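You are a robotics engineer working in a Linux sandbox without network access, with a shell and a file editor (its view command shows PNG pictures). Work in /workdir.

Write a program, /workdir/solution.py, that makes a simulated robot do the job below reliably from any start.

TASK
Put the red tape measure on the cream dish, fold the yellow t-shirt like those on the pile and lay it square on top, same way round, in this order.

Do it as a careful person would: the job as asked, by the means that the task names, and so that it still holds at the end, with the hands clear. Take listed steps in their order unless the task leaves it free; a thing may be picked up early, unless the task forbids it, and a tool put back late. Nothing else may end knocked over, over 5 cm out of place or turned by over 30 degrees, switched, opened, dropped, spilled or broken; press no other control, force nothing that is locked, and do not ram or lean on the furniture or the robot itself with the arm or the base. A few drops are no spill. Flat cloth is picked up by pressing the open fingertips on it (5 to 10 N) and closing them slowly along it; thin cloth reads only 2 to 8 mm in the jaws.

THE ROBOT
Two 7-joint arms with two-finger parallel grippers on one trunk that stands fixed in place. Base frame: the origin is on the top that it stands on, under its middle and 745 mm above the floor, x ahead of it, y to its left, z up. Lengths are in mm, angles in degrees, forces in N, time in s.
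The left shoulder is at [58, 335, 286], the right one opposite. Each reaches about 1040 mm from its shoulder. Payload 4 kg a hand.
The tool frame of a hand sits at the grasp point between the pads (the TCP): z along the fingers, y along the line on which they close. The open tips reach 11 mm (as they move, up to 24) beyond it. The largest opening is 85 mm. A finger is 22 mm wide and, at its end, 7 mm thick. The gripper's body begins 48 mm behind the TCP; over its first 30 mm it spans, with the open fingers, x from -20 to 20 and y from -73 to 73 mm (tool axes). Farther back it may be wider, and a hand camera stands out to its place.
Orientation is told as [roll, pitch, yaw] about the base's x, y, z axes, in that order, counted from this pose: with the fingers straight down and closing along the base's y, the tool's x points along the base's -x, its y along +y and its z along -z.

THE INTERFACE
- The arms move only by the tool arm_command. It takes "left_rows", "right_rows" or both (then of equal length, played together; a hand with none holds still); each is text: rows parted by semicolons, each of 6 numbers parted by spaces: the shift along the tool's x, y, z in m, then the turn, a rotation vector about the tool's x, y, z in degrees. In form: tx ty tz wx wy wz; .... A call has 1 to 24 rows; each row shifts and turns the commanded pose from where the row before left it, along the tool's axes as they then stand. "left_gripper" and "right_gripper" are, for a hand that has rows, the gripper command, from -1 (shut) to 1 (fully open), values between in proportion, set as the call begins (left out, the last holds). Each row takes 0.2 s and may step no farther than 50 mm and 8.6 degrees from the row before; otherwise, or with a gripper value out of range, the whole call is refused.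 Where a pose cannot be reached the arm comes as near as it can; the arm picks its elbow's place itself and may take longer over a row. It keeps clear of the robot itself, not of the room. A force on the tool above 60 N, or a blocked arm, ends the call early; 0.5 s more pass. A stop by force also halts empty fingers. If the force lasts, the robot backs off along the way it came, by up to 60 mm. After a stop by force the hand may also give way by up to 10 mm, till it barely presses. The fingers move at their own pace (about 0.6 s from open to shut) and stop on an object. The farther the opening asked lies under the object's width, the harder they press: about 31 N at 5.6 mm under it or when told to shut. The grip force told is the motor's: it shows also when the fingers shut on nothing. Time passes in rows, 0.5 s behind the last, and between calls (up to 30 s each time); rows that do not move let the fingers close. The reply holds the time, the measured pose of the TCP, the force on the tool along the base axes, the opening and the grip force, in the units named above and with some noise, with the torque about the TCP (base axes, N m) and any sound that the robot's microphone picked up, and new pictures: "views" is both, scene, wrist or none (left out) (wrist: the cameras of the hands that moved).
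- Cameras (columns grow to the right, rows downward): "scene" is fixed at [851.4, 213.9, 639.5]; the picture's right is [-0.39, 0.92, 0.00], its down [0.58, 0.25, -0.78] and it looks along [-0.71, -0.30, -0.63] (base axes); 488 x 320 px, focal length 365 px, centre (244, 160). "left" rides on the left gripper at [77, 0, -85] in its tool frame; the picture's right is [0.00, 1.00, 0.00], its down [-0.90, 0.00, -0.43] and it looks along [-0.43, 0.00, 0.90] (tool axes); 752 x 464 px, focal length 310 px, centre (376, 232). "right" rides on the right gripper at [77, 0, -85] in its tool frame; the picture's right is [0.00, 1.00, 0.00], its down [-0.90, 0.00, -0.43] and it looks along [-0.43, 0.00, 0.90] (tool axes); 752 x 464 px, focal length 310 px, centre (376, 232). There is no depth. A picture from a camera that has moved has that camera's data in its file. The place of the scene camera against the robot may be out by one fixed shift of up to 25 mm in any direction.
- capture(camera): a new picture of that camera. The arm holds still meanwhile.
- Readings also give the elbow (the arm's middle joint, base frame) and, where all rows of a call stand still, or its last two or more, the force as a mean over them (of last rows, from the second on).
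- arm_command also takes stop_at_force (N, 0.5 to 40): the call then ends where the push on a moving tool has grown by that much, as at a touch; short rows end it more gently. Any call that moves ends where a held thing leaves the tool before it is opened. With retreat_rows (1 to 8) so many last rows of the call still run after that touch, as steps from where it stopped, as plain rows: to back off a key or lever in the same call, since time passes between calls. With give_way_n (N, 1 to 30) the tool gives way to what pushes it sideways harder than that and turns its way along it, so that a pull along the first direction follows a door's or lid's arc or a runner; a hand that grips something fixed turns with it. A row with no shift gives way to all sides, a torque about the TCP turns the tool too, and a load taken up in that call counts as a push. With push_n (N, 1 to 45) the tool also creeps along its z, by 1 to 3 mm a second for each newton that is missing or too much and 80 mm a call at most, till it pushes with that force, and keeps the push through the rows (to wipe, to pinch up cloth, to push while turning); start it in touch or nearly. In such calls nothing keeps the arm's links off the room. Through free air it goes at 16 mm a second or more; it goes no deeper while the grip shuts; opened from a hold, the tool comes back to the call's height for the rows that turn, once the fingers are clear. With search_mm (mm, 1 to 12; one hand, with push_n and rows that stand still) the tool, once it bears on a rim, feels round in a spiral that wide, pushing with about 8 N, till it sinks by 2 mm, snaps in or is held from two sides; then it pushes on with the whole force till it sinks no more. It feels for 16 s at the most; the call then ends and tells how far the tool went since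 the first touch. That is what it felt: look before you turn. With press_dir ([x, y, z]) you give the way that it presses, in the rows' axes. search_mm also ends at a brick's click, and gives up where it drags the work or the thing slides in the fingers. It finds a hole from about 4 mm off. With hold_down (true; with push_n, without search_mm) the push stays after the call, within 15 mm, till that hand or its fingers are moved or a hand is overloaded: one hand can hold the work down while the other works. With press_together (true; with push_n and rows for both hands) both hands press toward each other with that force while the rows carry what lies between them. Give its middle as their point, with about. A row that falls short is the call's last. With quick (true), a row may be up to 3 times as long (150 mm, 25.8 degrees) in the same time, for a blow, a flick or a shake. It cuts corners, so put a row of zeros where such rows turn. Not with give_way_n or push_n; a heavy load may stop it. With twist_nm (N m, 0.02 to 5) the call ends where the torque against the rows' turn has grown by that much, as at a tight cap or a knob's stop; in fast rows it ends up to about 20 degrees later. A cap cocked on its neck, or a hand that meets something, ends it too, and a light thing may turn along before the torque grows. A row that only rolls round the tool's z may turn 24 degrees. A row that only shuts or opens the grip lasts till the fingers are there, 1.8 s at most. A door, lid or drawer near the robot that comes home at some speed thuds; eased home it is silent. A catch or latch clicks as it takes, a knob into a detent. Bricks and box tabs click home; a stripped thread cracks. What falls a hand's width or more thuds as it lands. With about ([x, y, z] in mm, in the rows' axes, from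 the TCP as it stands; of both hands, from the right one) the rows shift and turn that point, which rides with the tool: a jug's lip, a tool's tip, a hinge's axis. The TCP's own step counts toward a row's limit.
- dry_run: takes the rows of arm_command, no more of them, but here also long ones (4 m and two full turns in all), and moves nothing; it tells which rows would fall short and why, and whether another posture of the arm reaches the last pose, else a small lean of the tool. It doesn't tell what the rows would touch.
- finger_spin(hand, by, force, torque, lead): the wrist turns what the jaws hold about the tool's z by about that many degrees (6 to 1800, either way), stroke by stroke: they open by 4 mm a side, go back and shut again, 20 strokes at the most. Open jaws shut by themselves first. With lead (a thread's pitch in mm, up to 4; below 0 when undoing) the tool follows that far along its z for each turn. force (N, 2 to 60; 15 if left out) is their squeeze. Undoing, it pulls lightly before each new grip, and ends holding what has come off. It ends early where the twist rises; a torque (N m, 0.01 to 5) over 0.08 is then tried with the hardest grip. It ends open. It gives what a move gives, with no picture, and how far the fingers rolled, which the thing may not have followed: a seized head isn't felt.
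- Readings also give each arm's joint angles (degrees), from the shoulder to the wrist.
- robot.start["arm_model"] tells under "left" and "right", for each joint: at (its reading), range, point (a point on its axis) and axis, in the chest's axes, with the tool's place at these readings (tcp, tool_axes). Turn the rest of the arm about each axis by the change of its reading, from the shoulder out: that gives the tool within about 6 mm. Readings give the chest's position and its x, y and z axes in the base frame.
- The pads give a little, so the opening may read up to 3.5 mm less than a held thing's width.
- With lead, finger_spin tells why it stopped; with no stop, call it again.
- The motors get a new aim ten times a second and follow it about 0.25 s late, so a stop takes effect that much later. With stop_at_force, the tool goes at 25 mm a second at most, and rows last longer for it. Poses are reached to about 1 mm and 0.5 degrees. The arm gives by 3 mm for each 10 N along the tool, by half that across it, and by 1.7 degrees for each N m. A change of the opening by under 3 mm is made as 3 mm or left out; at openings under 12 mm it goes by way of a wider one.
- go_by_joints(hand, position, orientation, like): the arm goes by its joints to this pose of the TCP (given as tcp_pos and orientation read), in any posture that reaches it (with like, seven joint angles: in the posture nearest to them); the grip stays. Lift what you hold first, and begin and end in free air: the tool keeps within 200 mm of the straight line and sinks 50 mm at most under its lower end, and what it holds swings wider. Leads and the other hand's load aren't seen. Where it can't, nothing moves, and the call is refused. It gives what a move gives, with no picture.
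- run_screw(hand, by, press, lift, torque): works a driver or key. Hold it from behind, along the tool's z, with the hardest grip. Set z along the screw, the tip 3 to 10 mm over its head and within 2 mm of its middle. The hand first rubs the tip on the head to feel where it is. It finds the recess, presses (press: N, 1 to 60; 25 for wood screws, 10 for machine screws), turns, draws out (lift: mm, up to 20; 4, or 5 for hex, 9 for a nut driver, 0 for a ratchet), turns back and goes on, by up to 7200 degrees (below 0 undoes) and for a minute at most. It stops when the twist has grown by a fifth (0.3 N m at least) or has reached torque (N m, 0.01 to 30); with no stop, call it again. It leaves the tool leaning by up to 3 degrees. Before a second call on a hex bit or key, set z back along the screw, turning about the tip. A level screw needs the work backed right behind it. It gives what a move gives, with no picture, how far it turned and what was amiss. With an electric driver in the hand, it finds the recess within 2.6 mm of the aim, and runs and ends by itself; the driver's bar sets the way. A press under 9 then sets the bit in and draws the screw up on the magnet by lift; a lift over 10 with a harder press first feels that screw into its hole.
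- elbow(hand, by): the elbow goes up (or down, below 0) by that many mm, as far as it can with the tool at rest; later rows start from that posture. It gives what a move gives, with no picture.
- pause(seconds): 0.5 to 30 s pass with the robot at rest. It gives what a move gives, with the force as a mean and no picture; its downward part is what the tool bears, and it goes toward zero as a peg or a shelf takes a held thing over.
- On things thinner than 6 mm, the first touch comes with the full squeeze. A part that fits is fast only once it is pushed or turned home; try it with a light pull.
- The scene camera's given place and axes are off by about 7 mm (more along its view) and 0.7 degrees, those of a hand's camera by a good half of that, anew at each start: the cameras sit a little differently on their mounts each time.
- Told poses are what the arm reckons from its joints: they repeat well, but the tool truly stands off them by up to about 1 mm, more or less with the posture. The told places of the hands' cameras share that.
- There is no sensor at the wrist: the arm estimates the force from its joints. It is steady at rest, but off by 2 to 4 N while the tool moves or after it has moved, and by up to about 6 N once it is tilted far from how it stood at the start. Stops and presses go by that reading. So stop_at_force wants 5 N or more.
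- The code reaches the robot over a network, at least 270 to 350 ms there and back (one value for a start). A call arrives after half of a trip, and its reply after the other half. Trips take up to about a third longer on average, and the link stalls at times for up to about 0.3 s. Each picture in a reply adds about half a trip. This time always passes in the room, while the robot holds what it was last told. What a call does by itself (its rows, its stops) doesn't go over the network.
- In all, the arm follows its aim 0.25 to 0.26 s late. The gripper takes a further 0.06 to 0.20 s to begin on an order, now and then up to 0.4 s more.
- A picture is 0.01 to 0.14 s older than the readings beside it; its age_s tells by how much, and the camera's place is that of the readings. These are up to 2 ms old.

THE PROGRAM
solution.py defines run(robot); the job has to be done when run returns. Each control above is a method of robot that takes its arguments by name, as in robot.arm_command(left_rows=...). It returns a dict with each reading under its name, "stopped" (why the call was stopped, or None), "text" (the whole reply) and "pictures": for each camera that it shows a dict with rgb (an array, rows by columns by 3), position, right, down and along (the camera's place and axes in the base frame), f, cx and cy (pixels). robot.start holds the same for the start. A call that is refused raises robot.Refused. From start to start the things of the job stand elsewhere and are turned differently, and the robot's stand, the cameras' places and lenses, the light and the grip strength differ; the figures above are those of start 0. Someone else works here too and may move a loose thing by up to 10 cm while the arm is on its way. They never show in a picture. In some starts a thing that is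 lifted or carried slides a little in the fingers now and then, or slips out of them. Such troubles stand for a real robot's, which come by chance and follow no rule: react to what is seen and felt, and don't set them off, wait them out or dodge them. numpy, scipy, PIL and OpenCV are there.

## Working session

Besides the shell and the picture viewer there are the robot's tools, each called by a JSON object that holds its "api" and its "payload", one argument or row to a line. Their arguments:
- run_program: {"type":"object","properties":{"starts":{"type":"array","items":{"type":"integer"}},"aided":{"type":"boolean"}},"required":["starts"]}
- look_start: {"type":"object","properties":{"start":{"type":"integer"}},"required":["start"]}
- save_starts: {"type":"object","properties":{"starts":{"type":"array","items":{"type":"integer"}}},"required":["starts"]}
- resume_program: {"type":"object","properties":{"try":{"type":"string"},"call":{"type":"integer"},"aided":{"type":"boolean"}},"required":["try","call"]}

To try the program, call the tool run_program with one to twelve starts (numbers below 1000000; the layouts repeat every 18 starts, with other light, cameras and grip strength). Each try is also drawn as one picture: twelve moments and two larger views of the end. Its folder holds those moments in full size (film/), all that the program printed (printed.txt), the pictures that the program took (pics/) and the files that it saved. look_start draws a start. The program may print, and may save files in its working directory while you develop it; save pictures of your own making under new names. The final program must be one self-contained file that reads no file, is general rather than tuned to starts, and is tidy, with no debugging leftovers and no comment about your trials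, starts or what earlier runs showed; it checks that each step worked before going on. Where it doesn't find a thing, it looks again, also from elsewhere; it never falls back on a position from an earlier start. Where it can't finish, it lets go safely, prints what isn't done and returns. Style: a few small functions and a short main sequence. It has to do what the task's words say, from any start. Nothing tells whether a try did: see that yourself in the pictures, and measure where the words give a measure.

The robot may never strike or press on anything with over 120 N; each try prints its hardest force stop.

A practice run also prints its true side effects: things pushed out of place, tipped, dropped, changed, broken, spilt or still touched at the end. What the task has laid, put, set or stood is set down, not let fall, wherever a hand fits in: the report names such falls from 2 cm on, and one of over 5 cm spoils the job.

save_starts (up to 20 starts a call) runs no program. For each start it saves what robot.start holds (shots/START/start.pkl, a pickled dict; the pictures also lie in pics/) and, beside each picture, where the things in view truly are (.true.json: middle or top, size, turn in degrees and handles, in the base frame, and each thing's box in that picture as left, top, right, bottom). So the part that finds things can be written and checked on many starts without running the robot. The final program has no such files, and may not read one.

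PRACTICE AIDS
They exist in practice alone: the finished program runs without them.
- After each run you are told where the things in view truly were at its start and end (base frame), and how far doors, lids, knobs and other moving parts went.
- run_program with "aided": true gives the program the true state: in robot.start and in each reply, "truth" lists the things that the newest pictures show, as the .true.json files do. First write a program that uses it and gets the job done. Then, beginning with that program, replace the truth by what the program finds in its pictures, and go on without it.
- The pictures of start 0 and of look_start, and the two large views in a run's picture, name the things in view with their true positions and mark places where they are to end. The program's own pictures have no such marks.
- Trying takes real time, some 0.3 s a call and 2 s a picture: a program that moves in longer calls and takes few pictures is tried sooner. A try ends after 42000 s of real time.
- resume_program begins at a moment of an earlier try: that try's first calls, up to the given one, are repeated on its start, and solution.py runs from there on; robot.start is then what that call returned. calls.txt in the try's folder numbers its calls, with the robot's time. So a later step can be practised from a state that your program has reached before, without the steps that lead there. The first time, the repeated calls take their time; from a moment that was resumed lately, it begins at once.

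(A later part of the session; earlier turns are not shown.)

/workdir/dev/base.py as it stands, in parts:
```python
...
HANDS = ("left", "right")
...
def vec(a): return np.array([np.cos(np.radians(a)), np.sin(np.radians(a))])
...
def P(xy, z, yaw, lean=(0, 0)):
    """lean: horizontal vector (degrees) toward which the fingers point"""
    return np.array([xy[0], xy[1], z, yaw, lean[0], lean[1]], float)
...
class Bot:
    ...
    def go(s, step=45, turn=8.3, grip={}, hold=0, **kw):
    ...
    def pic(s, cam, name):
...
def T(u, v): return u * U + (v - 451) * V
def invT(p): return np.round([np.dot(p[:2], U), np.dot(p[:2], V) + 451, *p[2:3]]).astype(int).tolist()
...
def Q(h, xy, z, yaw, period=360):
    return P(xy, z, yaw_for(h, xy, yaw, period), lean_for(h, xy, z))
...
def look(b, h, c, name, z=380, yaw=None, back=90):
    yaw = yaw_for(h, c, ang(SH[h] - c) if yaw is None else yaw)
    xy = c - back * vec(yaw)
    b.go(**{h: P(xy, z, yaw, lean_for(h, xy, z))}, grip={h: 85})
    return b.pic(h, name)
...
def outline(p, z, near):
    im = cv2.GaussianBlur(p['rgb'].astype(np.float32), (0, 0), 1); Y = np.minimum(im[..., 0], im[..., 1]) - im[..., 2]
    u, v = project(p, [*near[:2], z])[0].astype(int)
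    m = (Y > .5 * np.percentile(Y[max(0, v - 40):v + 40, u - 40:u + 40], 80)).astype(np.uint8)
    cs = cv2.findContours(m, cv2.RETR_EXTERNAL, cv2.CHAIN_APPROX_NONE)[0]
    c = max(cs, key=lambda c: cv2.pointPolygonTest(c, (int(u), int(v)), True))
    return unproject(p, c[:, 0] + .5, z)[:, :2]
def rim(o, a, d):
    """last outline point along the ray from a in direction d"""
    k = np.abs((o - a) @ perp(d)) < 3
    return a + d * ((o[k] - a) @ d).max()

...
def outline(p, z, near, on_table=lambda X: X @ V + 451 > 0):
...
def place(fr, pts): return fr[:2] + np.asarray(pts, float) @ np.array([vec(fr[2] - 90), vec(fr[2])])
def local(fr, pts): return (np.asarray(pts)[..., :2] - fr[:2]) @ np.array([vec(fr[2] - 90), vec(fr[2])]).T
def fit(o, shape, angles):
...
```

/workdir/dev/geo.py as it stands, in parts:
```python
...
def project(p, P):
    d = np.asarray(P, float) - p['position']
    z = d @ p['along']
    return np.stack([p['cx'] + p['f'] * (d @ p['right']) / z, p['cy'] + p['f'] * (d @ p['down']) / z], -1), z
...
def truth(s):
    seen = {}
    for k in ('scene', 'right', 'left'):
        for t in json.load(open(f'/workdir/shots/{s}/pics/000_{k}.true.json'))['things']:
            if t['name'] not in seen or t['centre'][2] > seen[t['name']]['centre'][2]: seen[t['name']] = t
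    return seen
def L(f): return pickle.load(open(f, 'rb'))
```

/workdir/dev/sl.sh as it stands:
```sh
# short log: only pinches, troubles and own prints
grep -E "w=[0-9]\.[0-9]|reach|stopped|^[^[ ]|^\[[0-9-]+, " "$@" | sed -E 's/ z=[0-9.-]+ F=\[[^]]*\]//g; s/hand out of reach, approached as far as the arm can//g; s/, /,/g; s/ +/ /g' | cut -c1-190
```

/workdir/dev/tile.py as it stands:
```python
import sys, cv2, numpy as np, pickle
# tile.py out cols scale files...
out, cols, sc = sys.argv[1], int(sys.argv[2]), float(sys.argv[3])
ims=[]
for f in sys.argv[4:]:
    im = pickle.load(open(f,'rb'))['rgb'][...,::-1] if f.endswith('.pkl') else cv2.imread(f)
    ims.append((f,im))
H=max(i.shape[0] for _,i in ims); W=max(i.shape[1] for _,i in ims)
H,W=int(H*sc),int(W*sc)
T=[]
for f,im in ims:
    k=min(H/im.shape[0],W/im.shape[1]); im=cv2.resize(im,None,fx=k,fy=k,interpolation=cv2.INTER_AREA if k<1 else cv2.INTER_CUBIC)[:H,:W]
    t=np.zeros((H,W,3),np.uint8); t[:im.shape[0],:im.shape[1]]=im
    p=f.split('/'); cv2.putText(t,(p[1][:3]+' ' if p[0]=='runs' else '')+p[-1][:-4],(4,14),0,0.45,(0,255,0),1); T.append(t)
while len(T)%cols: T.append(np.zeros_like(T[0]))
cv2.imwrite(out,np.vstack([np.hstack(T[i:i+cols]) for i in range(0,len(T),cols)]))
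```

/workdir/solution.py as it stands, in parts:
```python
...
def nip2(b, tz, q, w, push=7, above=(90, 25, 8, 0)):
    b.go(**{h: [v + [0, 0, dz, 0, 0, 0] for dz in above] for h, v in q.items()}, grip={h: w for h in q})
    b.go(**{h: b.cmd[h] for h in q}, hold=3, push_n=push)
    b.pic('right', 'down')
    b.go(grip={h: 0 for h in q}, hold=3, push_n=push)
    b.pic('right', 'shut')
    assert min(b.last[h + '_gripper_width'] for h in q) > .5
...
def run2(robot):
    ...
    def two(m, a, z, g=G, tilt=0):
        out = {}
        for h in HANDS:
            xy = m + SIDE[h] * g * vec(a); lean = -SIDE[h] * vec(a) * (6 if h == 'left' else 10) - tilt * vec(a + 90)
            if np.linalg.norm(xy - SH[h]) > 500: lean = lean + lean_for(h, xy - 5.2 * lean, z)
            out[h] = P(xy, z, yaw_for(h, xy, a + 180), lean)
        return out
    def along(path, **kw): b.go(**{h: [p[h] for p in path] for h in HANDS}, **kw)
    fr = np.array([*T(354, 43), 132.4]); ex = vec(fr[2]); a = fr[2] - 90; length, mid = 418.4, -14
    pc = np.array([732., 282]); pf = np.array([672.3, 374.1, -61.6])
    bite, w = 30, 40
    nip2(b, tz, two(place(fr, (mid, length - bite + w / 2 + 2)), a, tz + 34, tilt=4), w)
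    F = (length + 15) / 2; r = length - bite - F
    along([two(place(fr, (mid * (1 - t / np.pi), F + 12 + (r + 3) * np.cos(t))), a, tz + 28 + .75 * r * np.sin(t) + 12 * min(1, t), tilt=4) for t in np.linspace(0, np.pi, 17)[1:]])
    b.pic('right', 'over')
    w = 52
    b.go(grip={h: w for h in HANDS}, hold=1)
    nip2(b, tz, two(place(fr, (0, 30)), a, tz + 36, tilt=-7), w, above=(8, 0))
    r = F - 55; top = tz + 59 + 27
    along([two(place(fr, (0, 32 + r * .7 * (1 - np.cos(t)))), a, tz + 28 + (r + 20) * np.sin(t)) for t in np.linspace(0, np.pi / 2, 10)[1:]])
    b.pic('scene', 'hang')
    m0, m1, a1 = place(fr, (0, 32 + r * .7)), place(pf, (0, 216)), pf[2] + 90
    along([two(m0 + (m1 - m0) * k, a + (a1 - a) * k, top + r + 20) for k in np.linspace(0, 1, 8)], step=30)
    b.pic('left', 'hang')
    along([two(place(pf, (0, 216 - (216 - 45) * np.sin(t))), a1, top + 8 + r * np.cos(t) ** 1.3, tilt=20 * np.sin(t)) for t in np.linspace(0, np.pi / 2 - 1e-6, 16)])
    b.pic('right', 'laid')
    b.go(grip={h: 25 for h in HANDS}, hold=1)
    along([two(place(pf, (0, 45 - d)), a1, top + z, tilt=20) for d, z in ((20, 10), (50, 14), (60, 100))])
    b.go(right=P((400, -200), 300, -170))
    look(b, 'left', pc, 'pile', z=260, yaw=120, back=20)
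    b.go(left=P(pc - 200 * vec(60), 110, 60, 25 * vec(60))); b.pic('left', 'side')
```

```bash
cd /workdir; bash dev/sl.sh runs/018_start78/log.txt; rm dev/v.png; python3 dev/tile.py dev/v.png 4 .56 runs/018_start78/p*.pkl
```

```text
[ 64 235.7] go l: [297,256,27,222,-2,-7] w=3.2 r: [198,162,26,-138,11,4] w=2.7 
[ 117 240.3] go l: [548,2,36,222,-2,-7] w=3.2 r: [444,-93,32,-137,10,4] w=2.4 
[ 224 249.7] go l: [562,-16,22,222,-9,1] w=0.0 r: [462,-108,24,-137,2,12] w=1.6 
missed
```

View /workdir/dev/v.png

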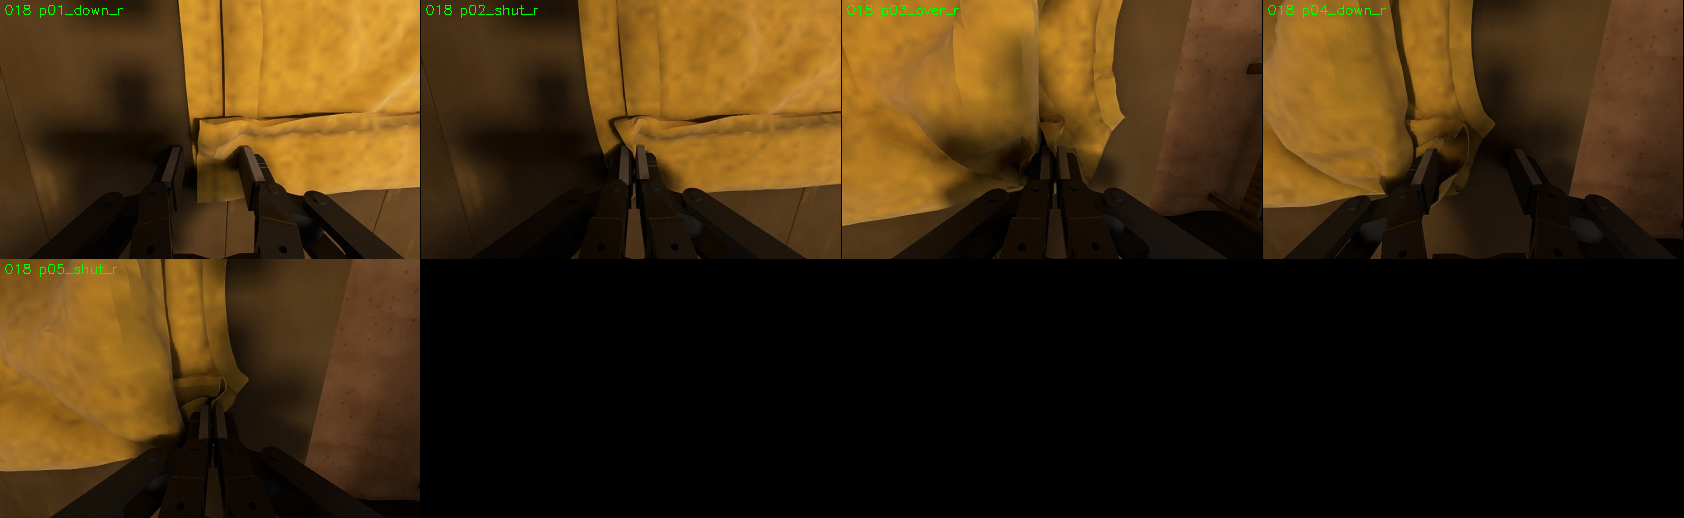

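```bash
cd /workdir && python3 - <<'EOF'
s=open('solution.py').read()
s=s.replace("G = 70","G = 77").replace("(6 if h == 'left' else 10)","(0 if z < tz + 40 else 3)").replace("tz + 34, tilt=4","tz + 34, tilt=5").replace("mid = 418.4, -14","mid = 418.4, -16")
i=s.index("    w = 52"); j=s.index("    r = F - 55")
s=s[:i]+"""    b.go(grip={h: 25 for h in HANDS}, hold=1)
    along([two(place(fr, (0, y)), a, tz + z) for y, z in ((30, 42), (0, 45), (0, 130))])
    b.go(right=P(place(fr, (-250, 50)), 150, b.cmd['right'][3]))
    C = place(fr, (0, 110)); o = outline(look(b, 'left', place(fr, (0, 50)), 'half', z=220, yaw=a + 180, back=-10), tz + 8, C)
    fr, sc = fit(o, FOLDED, [fr[2]]); print('fit', invT(fr[:2]), fr[2], sc); a = fr[2] - 90; ex = vec(fr[2])
    e = [local(fr, rim(o, place(fr, (k * 76, 100)), -ex))[1] for k in (1, -1)]; print('edges', e)
    fr[:2] += ex * (np.mean(e) - 21); w = 48
    nip2(b, tz, two(place(fr, (0, 58 - w / 2 - 3)), a, tz + 36, tilt=-8), w)
"""+s[j:]
open('solution.py','w').write(s)
EOF
```

```text
(no output)
```

{"api": "resume_program", "payload": {
  "try": "012_start78",
  "call": 84,
  "aided": true
}}

```text
start 78: the program ran to its end; ended at 288 s after 30 calls; force stops 0; side effects: none; picture: runs/019_start78/film.png
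truly, at the start (base frame, mm): red tape measure middle [431.0, 170.0, 7.0], turned -95.0 degrees; cream dish middle [391.0, 440.0, 8.0], turned 99.0 degrees; yellow t-shirt middle [258.0, -141.0, 22.0], its own corners (two of the hem, then the upper outer ends) [[256.0, -123.0, -2.0], [221.0, -179.0, -2.0], [199.0, -215.0, 2.0], [293.0, -49.0, -2.0]], the middle of its top edge [156.0, -195.0, -2.0], 24% lying open; shallow palm tray middle [528.0, 661.0, 19.0], turned 37.0 degrees
truly, at the end (base frame, mm): red tape measure middle [390.0, 440.0, 12.0], turned -96.0 degrees; cream dish middle [391.0, 440.0, 8.0], turned 99.0 degrees; yellow t-shirt middle [708.0, 179.0, 35.0], its own corners (two of the hem, then the upper outer ends) [[656.0, 332.0, 86.0], [746.0, 379.0, 68.0], [665.0, 120.0, 11.0], [728.0, 84.0, 12.0]], the middle of its top edge [669.0, 17.0, -2.0], 47% lying open; folded yellow t-shirt middle [733.0, 282.0, 45.0]; folded yellow t-shirt middle [730.0, 288.0, 25.0]; folded yellow t-shirt middle [727.0, 280.0, 6.0]
```

```bash
cd /workdir; bash dev/sl.sh runs/019_start78/log.txt; rm dev/v.png; python3 dev/tile.py dev/v.png 4 .56 runs/019_start78/p*.pkl
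```

```text
[ 74 237.8] go l: [302,259,26,223,3,-4] w=3.2 r: [190,154,26,-138,4,-4] w=2.4 
[ 130 242.4] go l: [552,6,36,222,1,-5] w=3.2 r: [439,-98,33,-138,5,-1] w=2.4 
fit [354,52] 132.56757732594798 0.7048611111111112
edges [np.float64(15.056119690978132),np.float64(10.843062869961033)]
[ 258 258.1] go l: [567,-9,28,223,-5,6] w=3.2 r: [454,-112,26,-138,-6,6] w=2.7 
[ 303 261.5] go l: [491,76,203,222,-2,-2] w=3.2 r: [376,-31,204,-137,2,2] w=2.7 
[ 369 267.1] go l: [844,221,260,208,25,-6] w=3.2 r: [705,147,262,-151,24,17] w=2.7 
[ 434 271.8] go l: [762,370,86,208,7,-19] w=3.2 r: [624,297,88,-151,32,12] w=2.7 
```

View /workdir/dev/v.png

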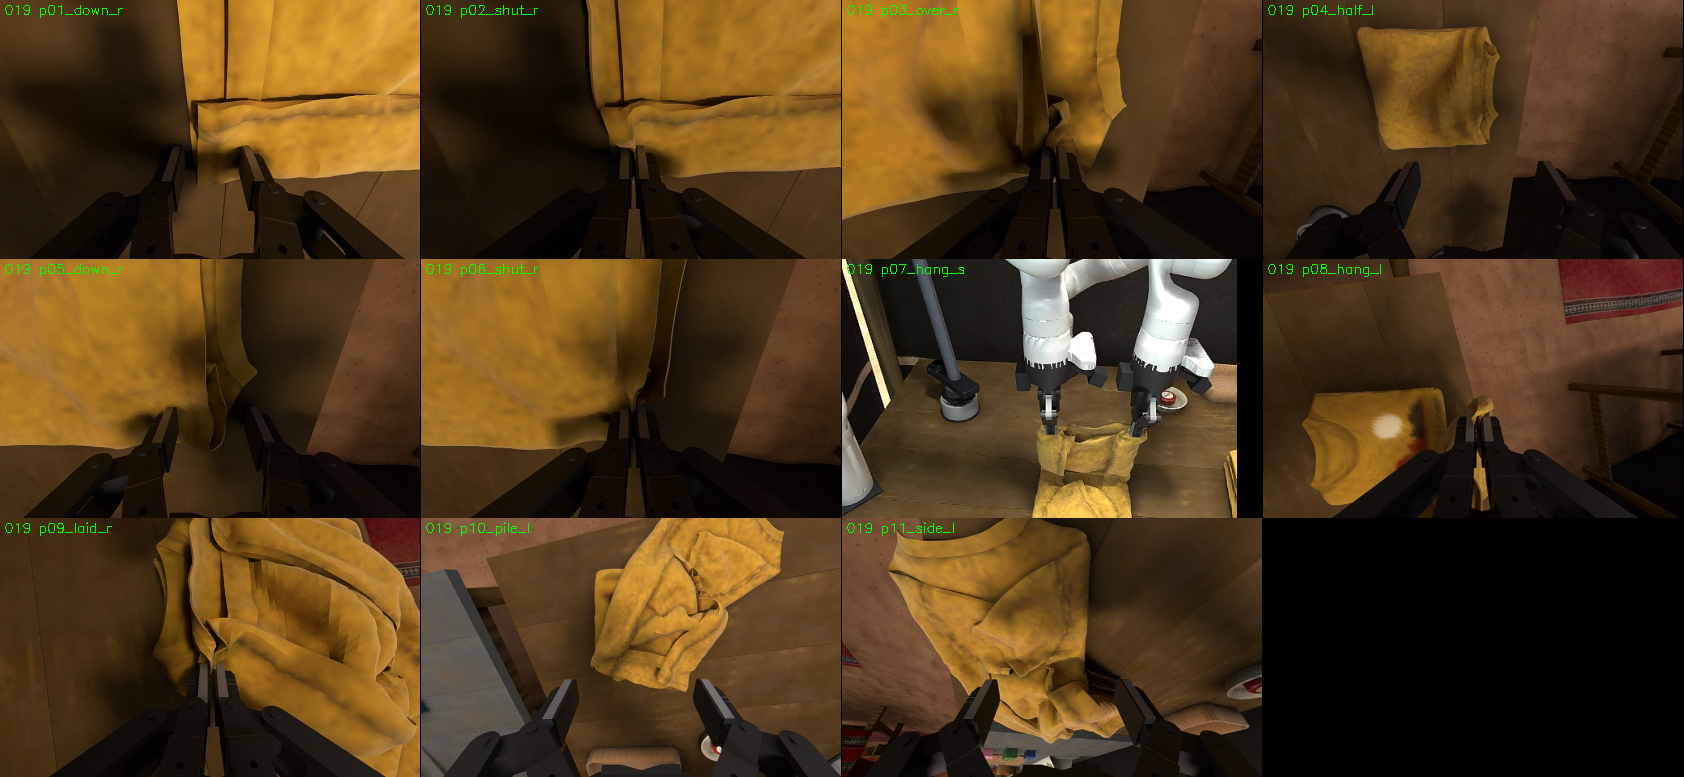

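```bash
cd /workdir && grep capture runs/019_start78/calls.txt | tail -11 | tr '\n' ';'; python3 - <<'EOF'
s=open('solution.py').read()
i=s.index("    bite, w = 30, 40"); j=s.index("    r = F - 55")
s=s[:i]+"""    C = place(fr, (0, 110)); o = outline(b.pic('left', 'half'), tz + 8, C); F = 216
    fr, sc = fit(o, FOLDED, [fr[2]]); print('fit', invT(fr[:2]), fr[2], sc); a = fr[2] - 90; ex = vec(fr[2])
    w = 62; Y = 62
    along([two(place(fr, (0, Y - w / 2 - 3)), a, tz + 33 + dz, tilt=-6) for dz in (90, 25, 8, 0)], grip={h: w for h in HANDS})
    b.go(**{h: b.cmd[h] for h in HANDS}, hold=3, push_n=8)
    b.pic('right', 'down')
    for w1, dt in ((44, 2), (26, 4), (0, 3)):
        b.go(**{h: b.cmd[h] + [*(ex * ((w - w1) / 2 - dt * .4)), 0, 0, *(ex * dt)] for h in HANDS}, grip={h: w1 for h in HANDS}, hold=1, push_n=8); w = w1
        b.pic('right', 'shut')
    assert min(b.last[h + '_gripper_width'] for h in HANDS) > .5
"""+s[j:]
s=s.replace("r = F - 55","r = F - Y").replace("32 + r * .7","Y + r * .7").replace("216 - 45","216 - Y + 8").replace("45 - d","Y - 8 - d")
open('solution.py','w').write(s)
EOF
```

```text
87 234.9 s capture;89 238.1 s capture;91 242.8 s capture;96 250.3 s capture;99 255.1 s capture;101 258.5 s capture;103 261.9 s capture;105 267.5 s capture;107 272.1 s capture;112 283.8 s capture;114 287.3 s capture;
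```

{"api": "resume_program", "payload": {
  "try": "019_start78",
  "call": 97,
  "aided": true
}}

```text
start 78: the program ran to its end; ended at 293 s after 23 calls; force stops 0; side effects: none; picture: runs/020_start78/film.png
truly, at the start (base frame, mm): red tape measure middle [431.0, 170.0, 7.0], turned -95.0 degrees; cream dish middle [391.0, 440.0, 8.0], turned 99.0 degrees; yellow t-shirt middle [258.0, -141.0, 22.0], its own corners (two of the hem, then the upper outer ends) [[256.0, -123.0, -2.0], [221.0, -179.0, -2.0], [199.0, -215.0, 2.0], [293.0, -49.0, -2.0]], the middle of its top edge [156.0, -195.0, -2.0], 24% lying open; shallow palm tray middle [528.0, 661.0, 19.0], turned 37.0 degrees
truly, at the end (base frame, mm): red tape measure middle [390.0, 440.0, 12.0], turned -96.0 degrees; cream dish middle [391.0, 440.0, 8.0], turned 99.0 degrees; yellow t-shirt middle [691.0, 340.0, 69.0], its own corners (two of the hem, then the upper outer ends) [[655.0, 303.0, 88.0], [766.0, 334.0, 109.0], [652.0, 343.0, 75.0], [708.0, 381.0, 76.0]], the middle of its top edge [712.0, 304.0, 68.0], 15% lying open; folded yellow t-shirt middle [730.0, 285.0, 39.0]; folded yellow t-shirt middle [727.0, 280.0, 5.0]; folded yellow t-shirt middle [729.0, 290.0, 21.0]
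```

```bash
cd /workdir; bash dev/sl.sh runs/020_start78/log.txt; rm dev/v.png; python3 dev/tile.py dev/v.png 3 .7 $(ls runs/020_start78/p*.pkl | tail -n +2)
```

```text
fit [358,100] 134.42073973258834 0.351409978308026
[ 324 273.0] go l: [842,222,252,209,23,-5] w=9.7 r: [707,148,252,-151,21,16] w=11.1 
[ 430 277.7] go l: [764,365,87,209,7,-19] w=9.7 r: [627,291,86,-152,30,10] w=11.1 
```

View /workdir/dev/v.png

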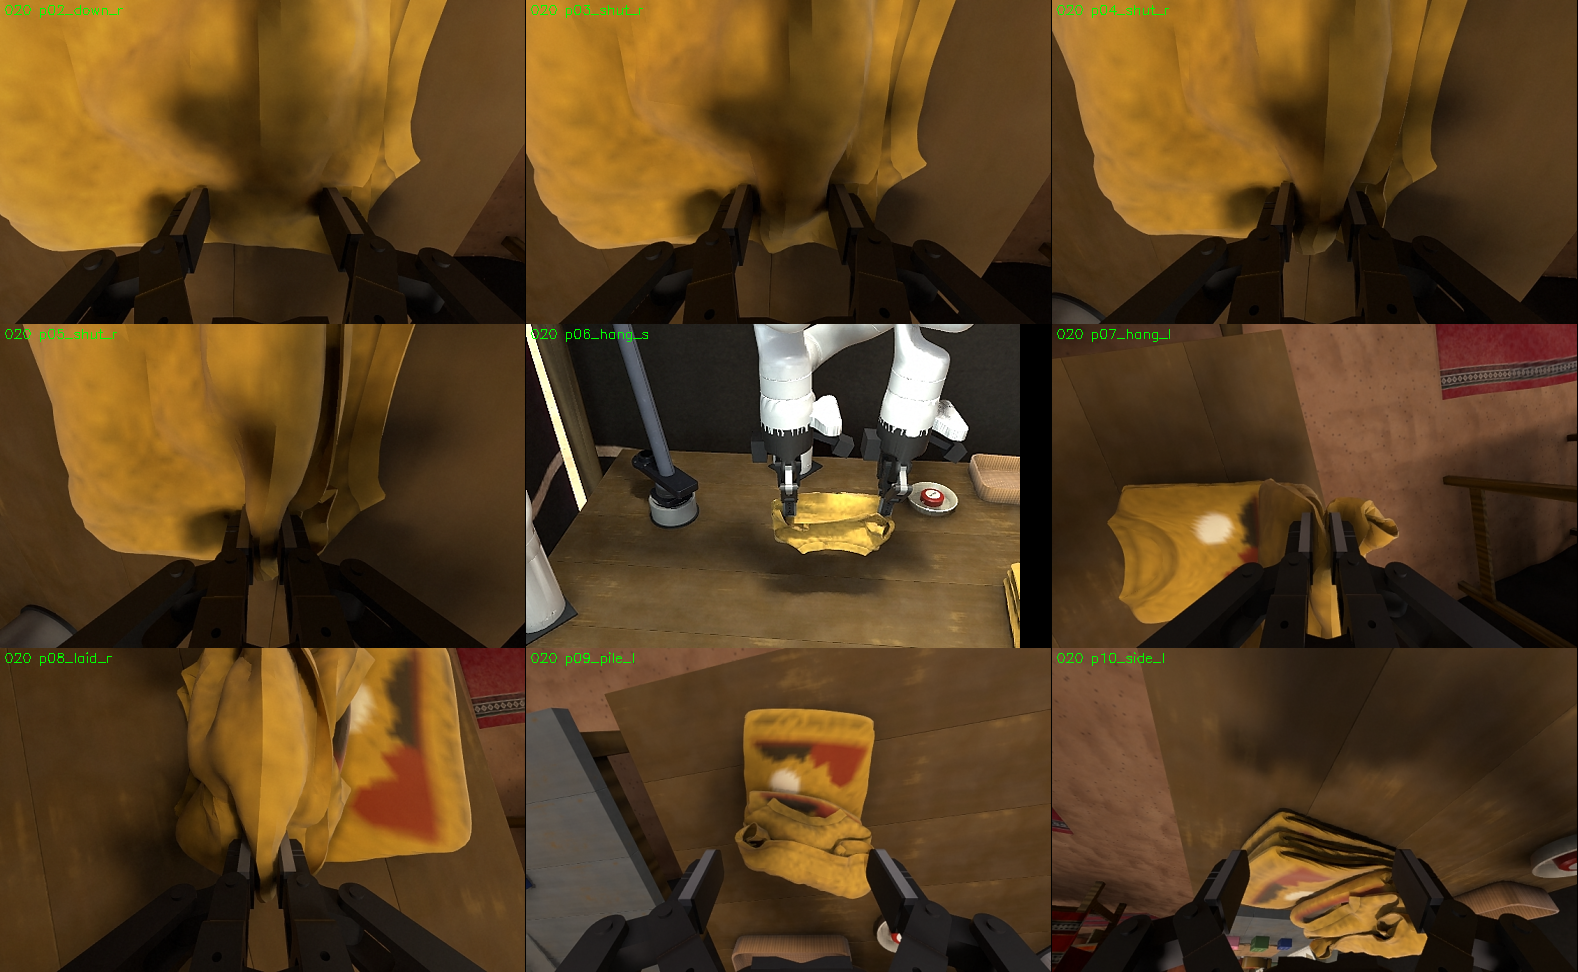

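{"api": "resume_program", "payload": {
  "try": "019_start78",
  "call": 96,
  "aided": true
}}

```text
start 78: the program ran to its end; ended at 294 s after 23 calls; force stops 0; side effects: none; picture: runs/021_start78/film.png
truly, at the start (base frame, mm): red tape measure middle [431.0, 170.0, 7.0], turned -95.0 degrees; cream dish middle [391.0, 440.0, 8.0], turned 99.0 degrees; yellow t-shirt middle [258.0, -141.0, 22.0], its own corners (two of the hem, then the upper outer ends) [[256.0, -123.0, -2.0], [221.0, -179.0, -2.0], [199.0, -215.0, 2.0], [293.0, -49.0, -2.0]], the middle of its top edge [156.0, -195.0, -2.0], 24% lying open; shallow palm tray middle [528.0, 661.0, 19.0], turned 37.0 degrees
truly, at the end (base frame, mm): red tape measure middle [390.0, 440.0, 12.0], turned -96.0 degrees; cream dish middle [391.0, 440.0, 8.0], turned 99.0 degrees; yellow t-shirt middle [734.0, 286.0, 70.0], its own corners (two of the hem, then the upper outer ends) [[639.0, 346.0, 86.0], [720.0, 404.0, 78.0], [705.0, 254.0, 87.0], [741.0, 319.0, 56.0]], the middle of its top edge [683.0, 363.0, 76.0], 26% lying open; folded yellow t-shirt middle [732.0, 282.0, 43.0]; folded yellow t-shirt middle [730.0, 288.0, 25.0]; folded yellow t-shirt middle [727.0, 280.0, 6.0]
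```

```bash
cd /workdir; bash dev/sl.sh runs/021_start78/log.txt; rm dev/v.png; python3 dev/tile.py dev/v.png 3 .7 $(ls runs/021_start78/p*.pkl | tail -n +2)
```

```text
fit [354,52] 132.47785051508438 0.7048611111111112
[ 161 262.1] go l: [548,14,28,222,-10,11] w=8.9 r: [435,-89,28,-137,-10,11] w=8.1 
[ 219 265.6] go l: [468,100,193,223,-2,-2] w=8.1 r: [355,-6,193,-138,2,2] w=6.8 
[ 298 271.2] go l: [843,220,256,208,23,-5] w=7.6 r: [707,147,248,-151,21,16] w=6.8 
[ 412 276.5] go l: [765,362,91,209,7,-19] w=8.1 r: [632,289,91,-152,31,10] w=6.8 
```

View /workdir/dev/v.png

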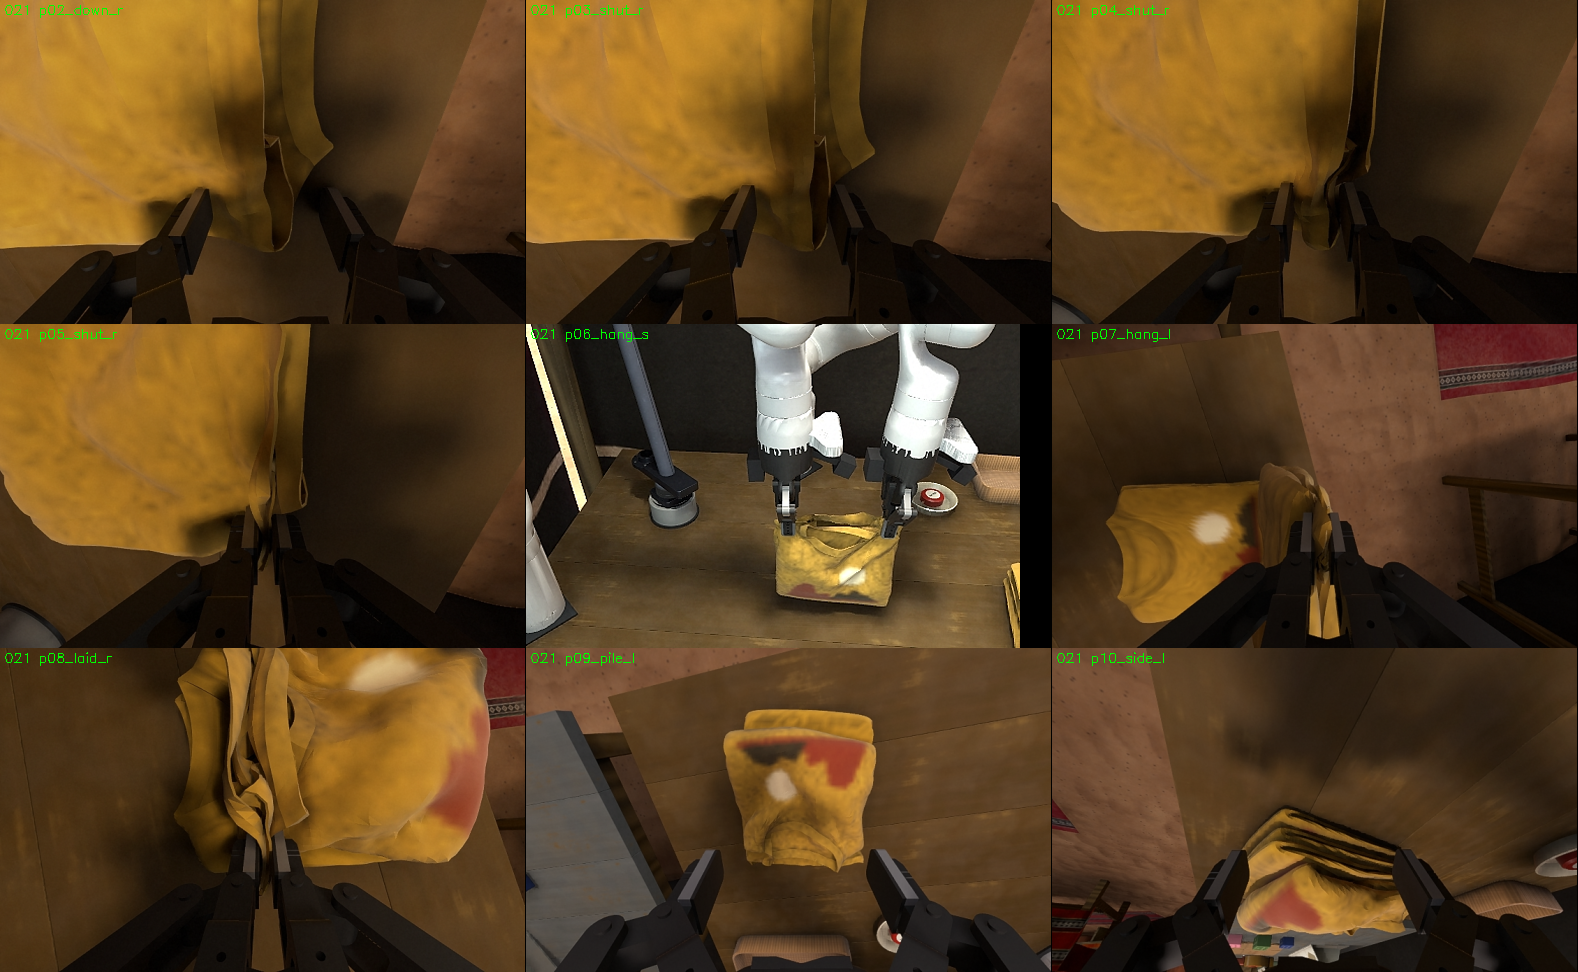

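```bash
cd /workdir
ls runs/021_start78/film | tail -4; python3 - <<'EOF'
import sys; sys.path.insert(0,'/workdir/dev')
from base import *
def pv(p,fr,z,res=.7):
    x,y=np.meshgrid(np.arange(-140,140,res),np.arange(-40,260,res))
    X=place(fr,np.dstack([-x,y])); uv=project(p,np.dstack([X,np.full(x.shape,z)]))[0].astype(np.float32)-.5
    im=cv2.remap(p['rgb'],uv[...,0],uv[...,1],cv2.INTER_CUBIC)[...,::-1].copy()
    cv2.polylines(im,[((FOLDED+[140,40])/res).astype(np.int32)],True,(255,0,0),1); return im
pf=np.array([672.3,374.1,-61.6])
a=pv(L('runs/021_start78/p09_pile_l.pkl'),pf,72); c=pv(L('runs/020_start78/p09_pile_l.pkl'),pf,47); d=pv(L('runs/021_start78/p01_half_l.pkl'),np.array([*T(354,52),132.5]),8)
f=cv2.imread('runs/021_start78/film.png'); print(f.shape); f=f[-int(f.shape[0]*.42):]
top=np.hstack([a,c,d]); f=cv2.resize(f,(top.shape[1],int(f.shape[0]*top.shape[1]/f.shape[1])))
cv2.imwrite('dev/v.png',np.vstack([top,f]))
print(L('runs/021_start78/p09_pile_l.pkl')['truth']['yellow t-shirt'])
EOF
```

```text
08_266s.png
09_282s.png
10_282s.png
11_294s.png
(1000, 1280, 3)
{'name': 'yellow t-shirt', 'centre': [734.0, 286.0, 70.0], 'corners': [[741.0, 423.0, 69.0], [600.0, 323.0, 71.0], [692.0, 179.0, 64.0], [859.0, 259.0, 64.0]], 'top_z': 103.0, 'own_corners': [[639.0, 346.0, 86.0], [720.0, 404.0, 78.0], [705.0, 254.0, 87.0], [741.0, 319.0, 56.0]], 'lies_open': 0.26, 'neck': [683.0, 363.0, 76.0]}
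```

View /workdir/dev/v.png

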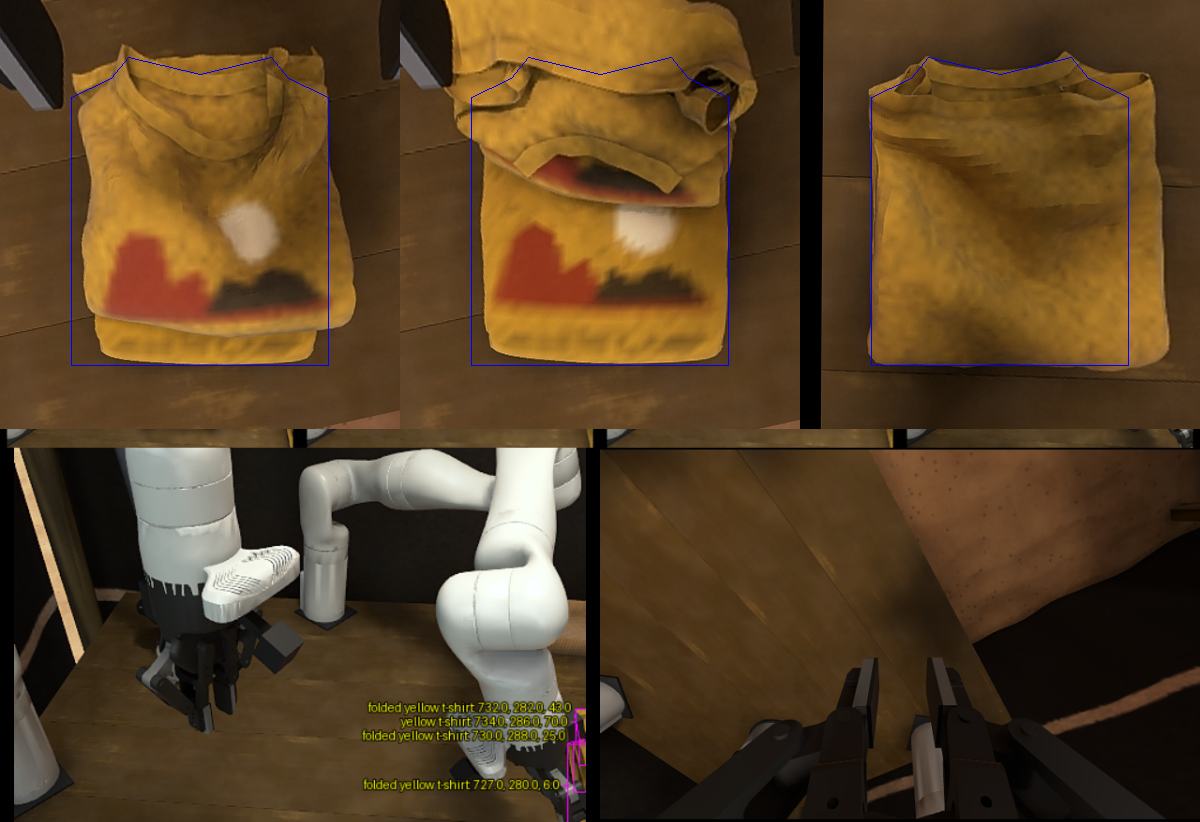

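```bash
cd /workdir && grep -h " pic .*\(half\|fold\|pile\)" runs/012_start78/log.txt runs/019_start78/log.txt runs/017_start78/log.txt runs/021_start78/log.txt | awk '{print $2,$3,$(NF-1),$NF}' | tr '\n' ';'; tail -1 runs/021_start78/calls.txt
cat > solution.py <<'EOF'
import sys; sys.path.insert(0, '/workdir/dev')
from base import *
def run(robot):
    sys.stdout = open("log.txt", "a", buffering=1); b = Bot(robot); tz = -3
    pc = np.array([732., 282]); pf = np.array([672.3, 374.1, -61.6])
    side = P(pc - 200 * vec(28), 70, 208, 10 * vec(28))
    b.go(left=[P(pc - 200 * vec(40), 200, 208), side]); b.pic('left', 'side')
    for x, y in ((-55, 168), (10, 168), (70, 168), (-55, 100), (65, 100)):
        q = Q('left', place(pf, (-x, y)), 100, 118)
        b.go(left=[P(b.cmd['left'], 160, b.cmd['left'][3], b.cmd['left'][4:]), Q('left', q, 160, 118), q], grip={'left': 30})
        b.go(left=b.cmd['left'], hold=8, push_n=10)
        b.go(left=Q('left', q, 160, 118)); b.pic('left', 'pat')
    look(b, 'left', pc, 'pile', z=260, yaw=120, back=20)
    b.go(left=[P(pc - 200 * vec(40), 200, 208), side]); b.pic('left', 'side')
    print(b.truth['yellow t-shirt'])
EOF
```

```text
1 fold 0.77 26.0;2 fold 0.56 26.0;5 fold 0.29 61.0;4 half 0.28 41.0;10 pile 0.47 100.0;1 half 0.28 56.0;9 pile 0.33 89.0;10 pile 0.33 89.0;1 half 0.28 41.0;9 pile 0.26 103.0;119 293.3 s capture
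```

{"api": "resume_program", "payload": {
  "try": "021_start78",
  "call": 119,
  "aided": true
}}

```text
start 78: the program ran to its end; ended at 341 s after 26 calls; force stops 0; side effects: none; picture: runs/022_start78/film.png
truly, at the start (base frame, mm): red tape measure middle [431.0, 170.0, 7.0], turned -95.0 degrees; cream dish middle [391.0, 440.0, 8.0], turned 99.0 degrees; yellow t-shirt middle [258.0, -141.0, 22.0], its own corners (two of the hem, then the upper outer ends) [[256.0, -123.0, -2.0], [221.0, -179.0, -2.0], [199.0, -215.0, 2.0], [293.0, -49.0, -2.0]], the middle of its top edge [156.0, -195.0, -2.0], 24% lying open; shallow palm tray middle [528.0, 661.0, 19.0], turned 37.0 degrees
truly, at the end (base frame, mm): red tape measure middle [390.0, 440.0, 12.0], turned -96.0 degrees; cream dish middle [391.0, 440.0, 8.0], turned 99.0 degrees; yellow t-shirt middle [735.0, 282.0, 59.0], its own corners (two of the hem, then the upper outer ends) [[639.0, 342.0, 81.0], [720.0, 404.0, 74.0], [708.0, 250.0, 73.0], [744.0, 319.0, 50.0]], the middle of its top edge [685.0, 357.0, 74.0], 27% lying open; folded yellow t-shirt middle [733.0, 281.0, 39.0]; folded yellow t-shirt middle [728.0, 280.0, 5.0]; folded yellow t-shirt middle [730.0, 288.0, 22.0]
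```

```bash
cd /workdir && bash dev/sl.sh runs/022_start78/log.txt; grep " pic" runs/022_start78/log.txt | awk '{print $2,$3,$(NF-1),$NF}' | tr '\n' ';'; grep -B2 " pic.*pat" runs/022_start78/log.txt | grep -o "z=[0-9.]* F=[^]]*" | tr '\n' ';'; python3 dev/tile.py dev/v.png 3 .7 runs/022_start78/p*side*.pkl runs/022_start78/p*pile*.pkl
```

```text
{'name': 'yellow t-shirt','centre': [735.0,282.0,59.0],'corners': [[741.0,425.0,63.0],[598.0,318.0,66.0],[693.0,176.0,47.0],[861.0,254.0,51.0]],'top_z': 96.0,'own_corners': [[639.0,342.0,81.
1 side 0.26 103.0;2 pat 0.26 99.0;3 pat 0.27 100.0;4 pat 0.27 100.0;5 pat 0.27 96.0;6 pat 0.27 96.0;7 pile 0.27 96.0;8 side 0.27 96.0;z=75.7 F=[-0.1, 2.6, 3.0;z=160.3 F=[-2.0, 2.5, 0.2;z=75.9 F=[-2.7, 3.5, 1.1;z=160.9 F=[-1.4, 0.4, -0.5;z=77.1 F=[-1.4, 2.0, 1.8;z=159.0 F=[-1.2, 1.0, 0.5;z=80.0 F=[-1.9, 2.7, 3.0;z=160.4 F=[-3.3, 1.9, 0.7;z=72.8 F=[-0.8, 1.5, 1.3;z=160.5 F=[-0.8, 2.0, 0.3;
```

View /workdir/dev/v.png

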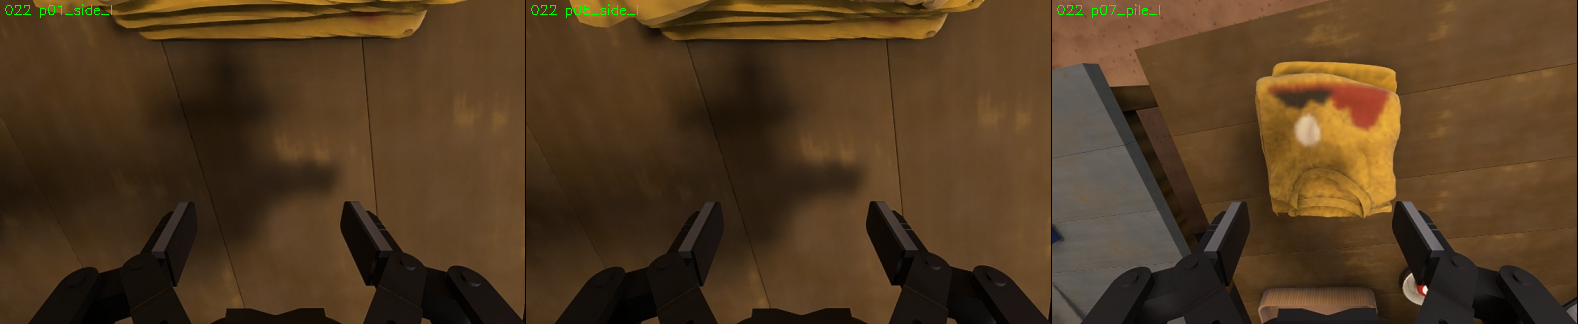

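```bash
cd /workdir
cat > dev/t3.py <<'EOF'
import sys, glob; sys.path.insert(0,'/workdir/dev')
from base import *
import layouts
I=[]
for s in (1,3,11,17):
    row=[]
    for f in sorted(glob.glob(f'/workdir/runs/008_start{s}/p*sv*')):
        row.append(cv2.resize(L(f)['rgb'][...,::-1],None,fx=.36,fy=.36,interpolation=cv2.INTER_AREA))
    I.append(np.hstack(row))
cv2.imwrite('/workdir/dev/v.png',np.vstack(I))
EOF
python3 dev/t3.py
```

```text
(no output)
```

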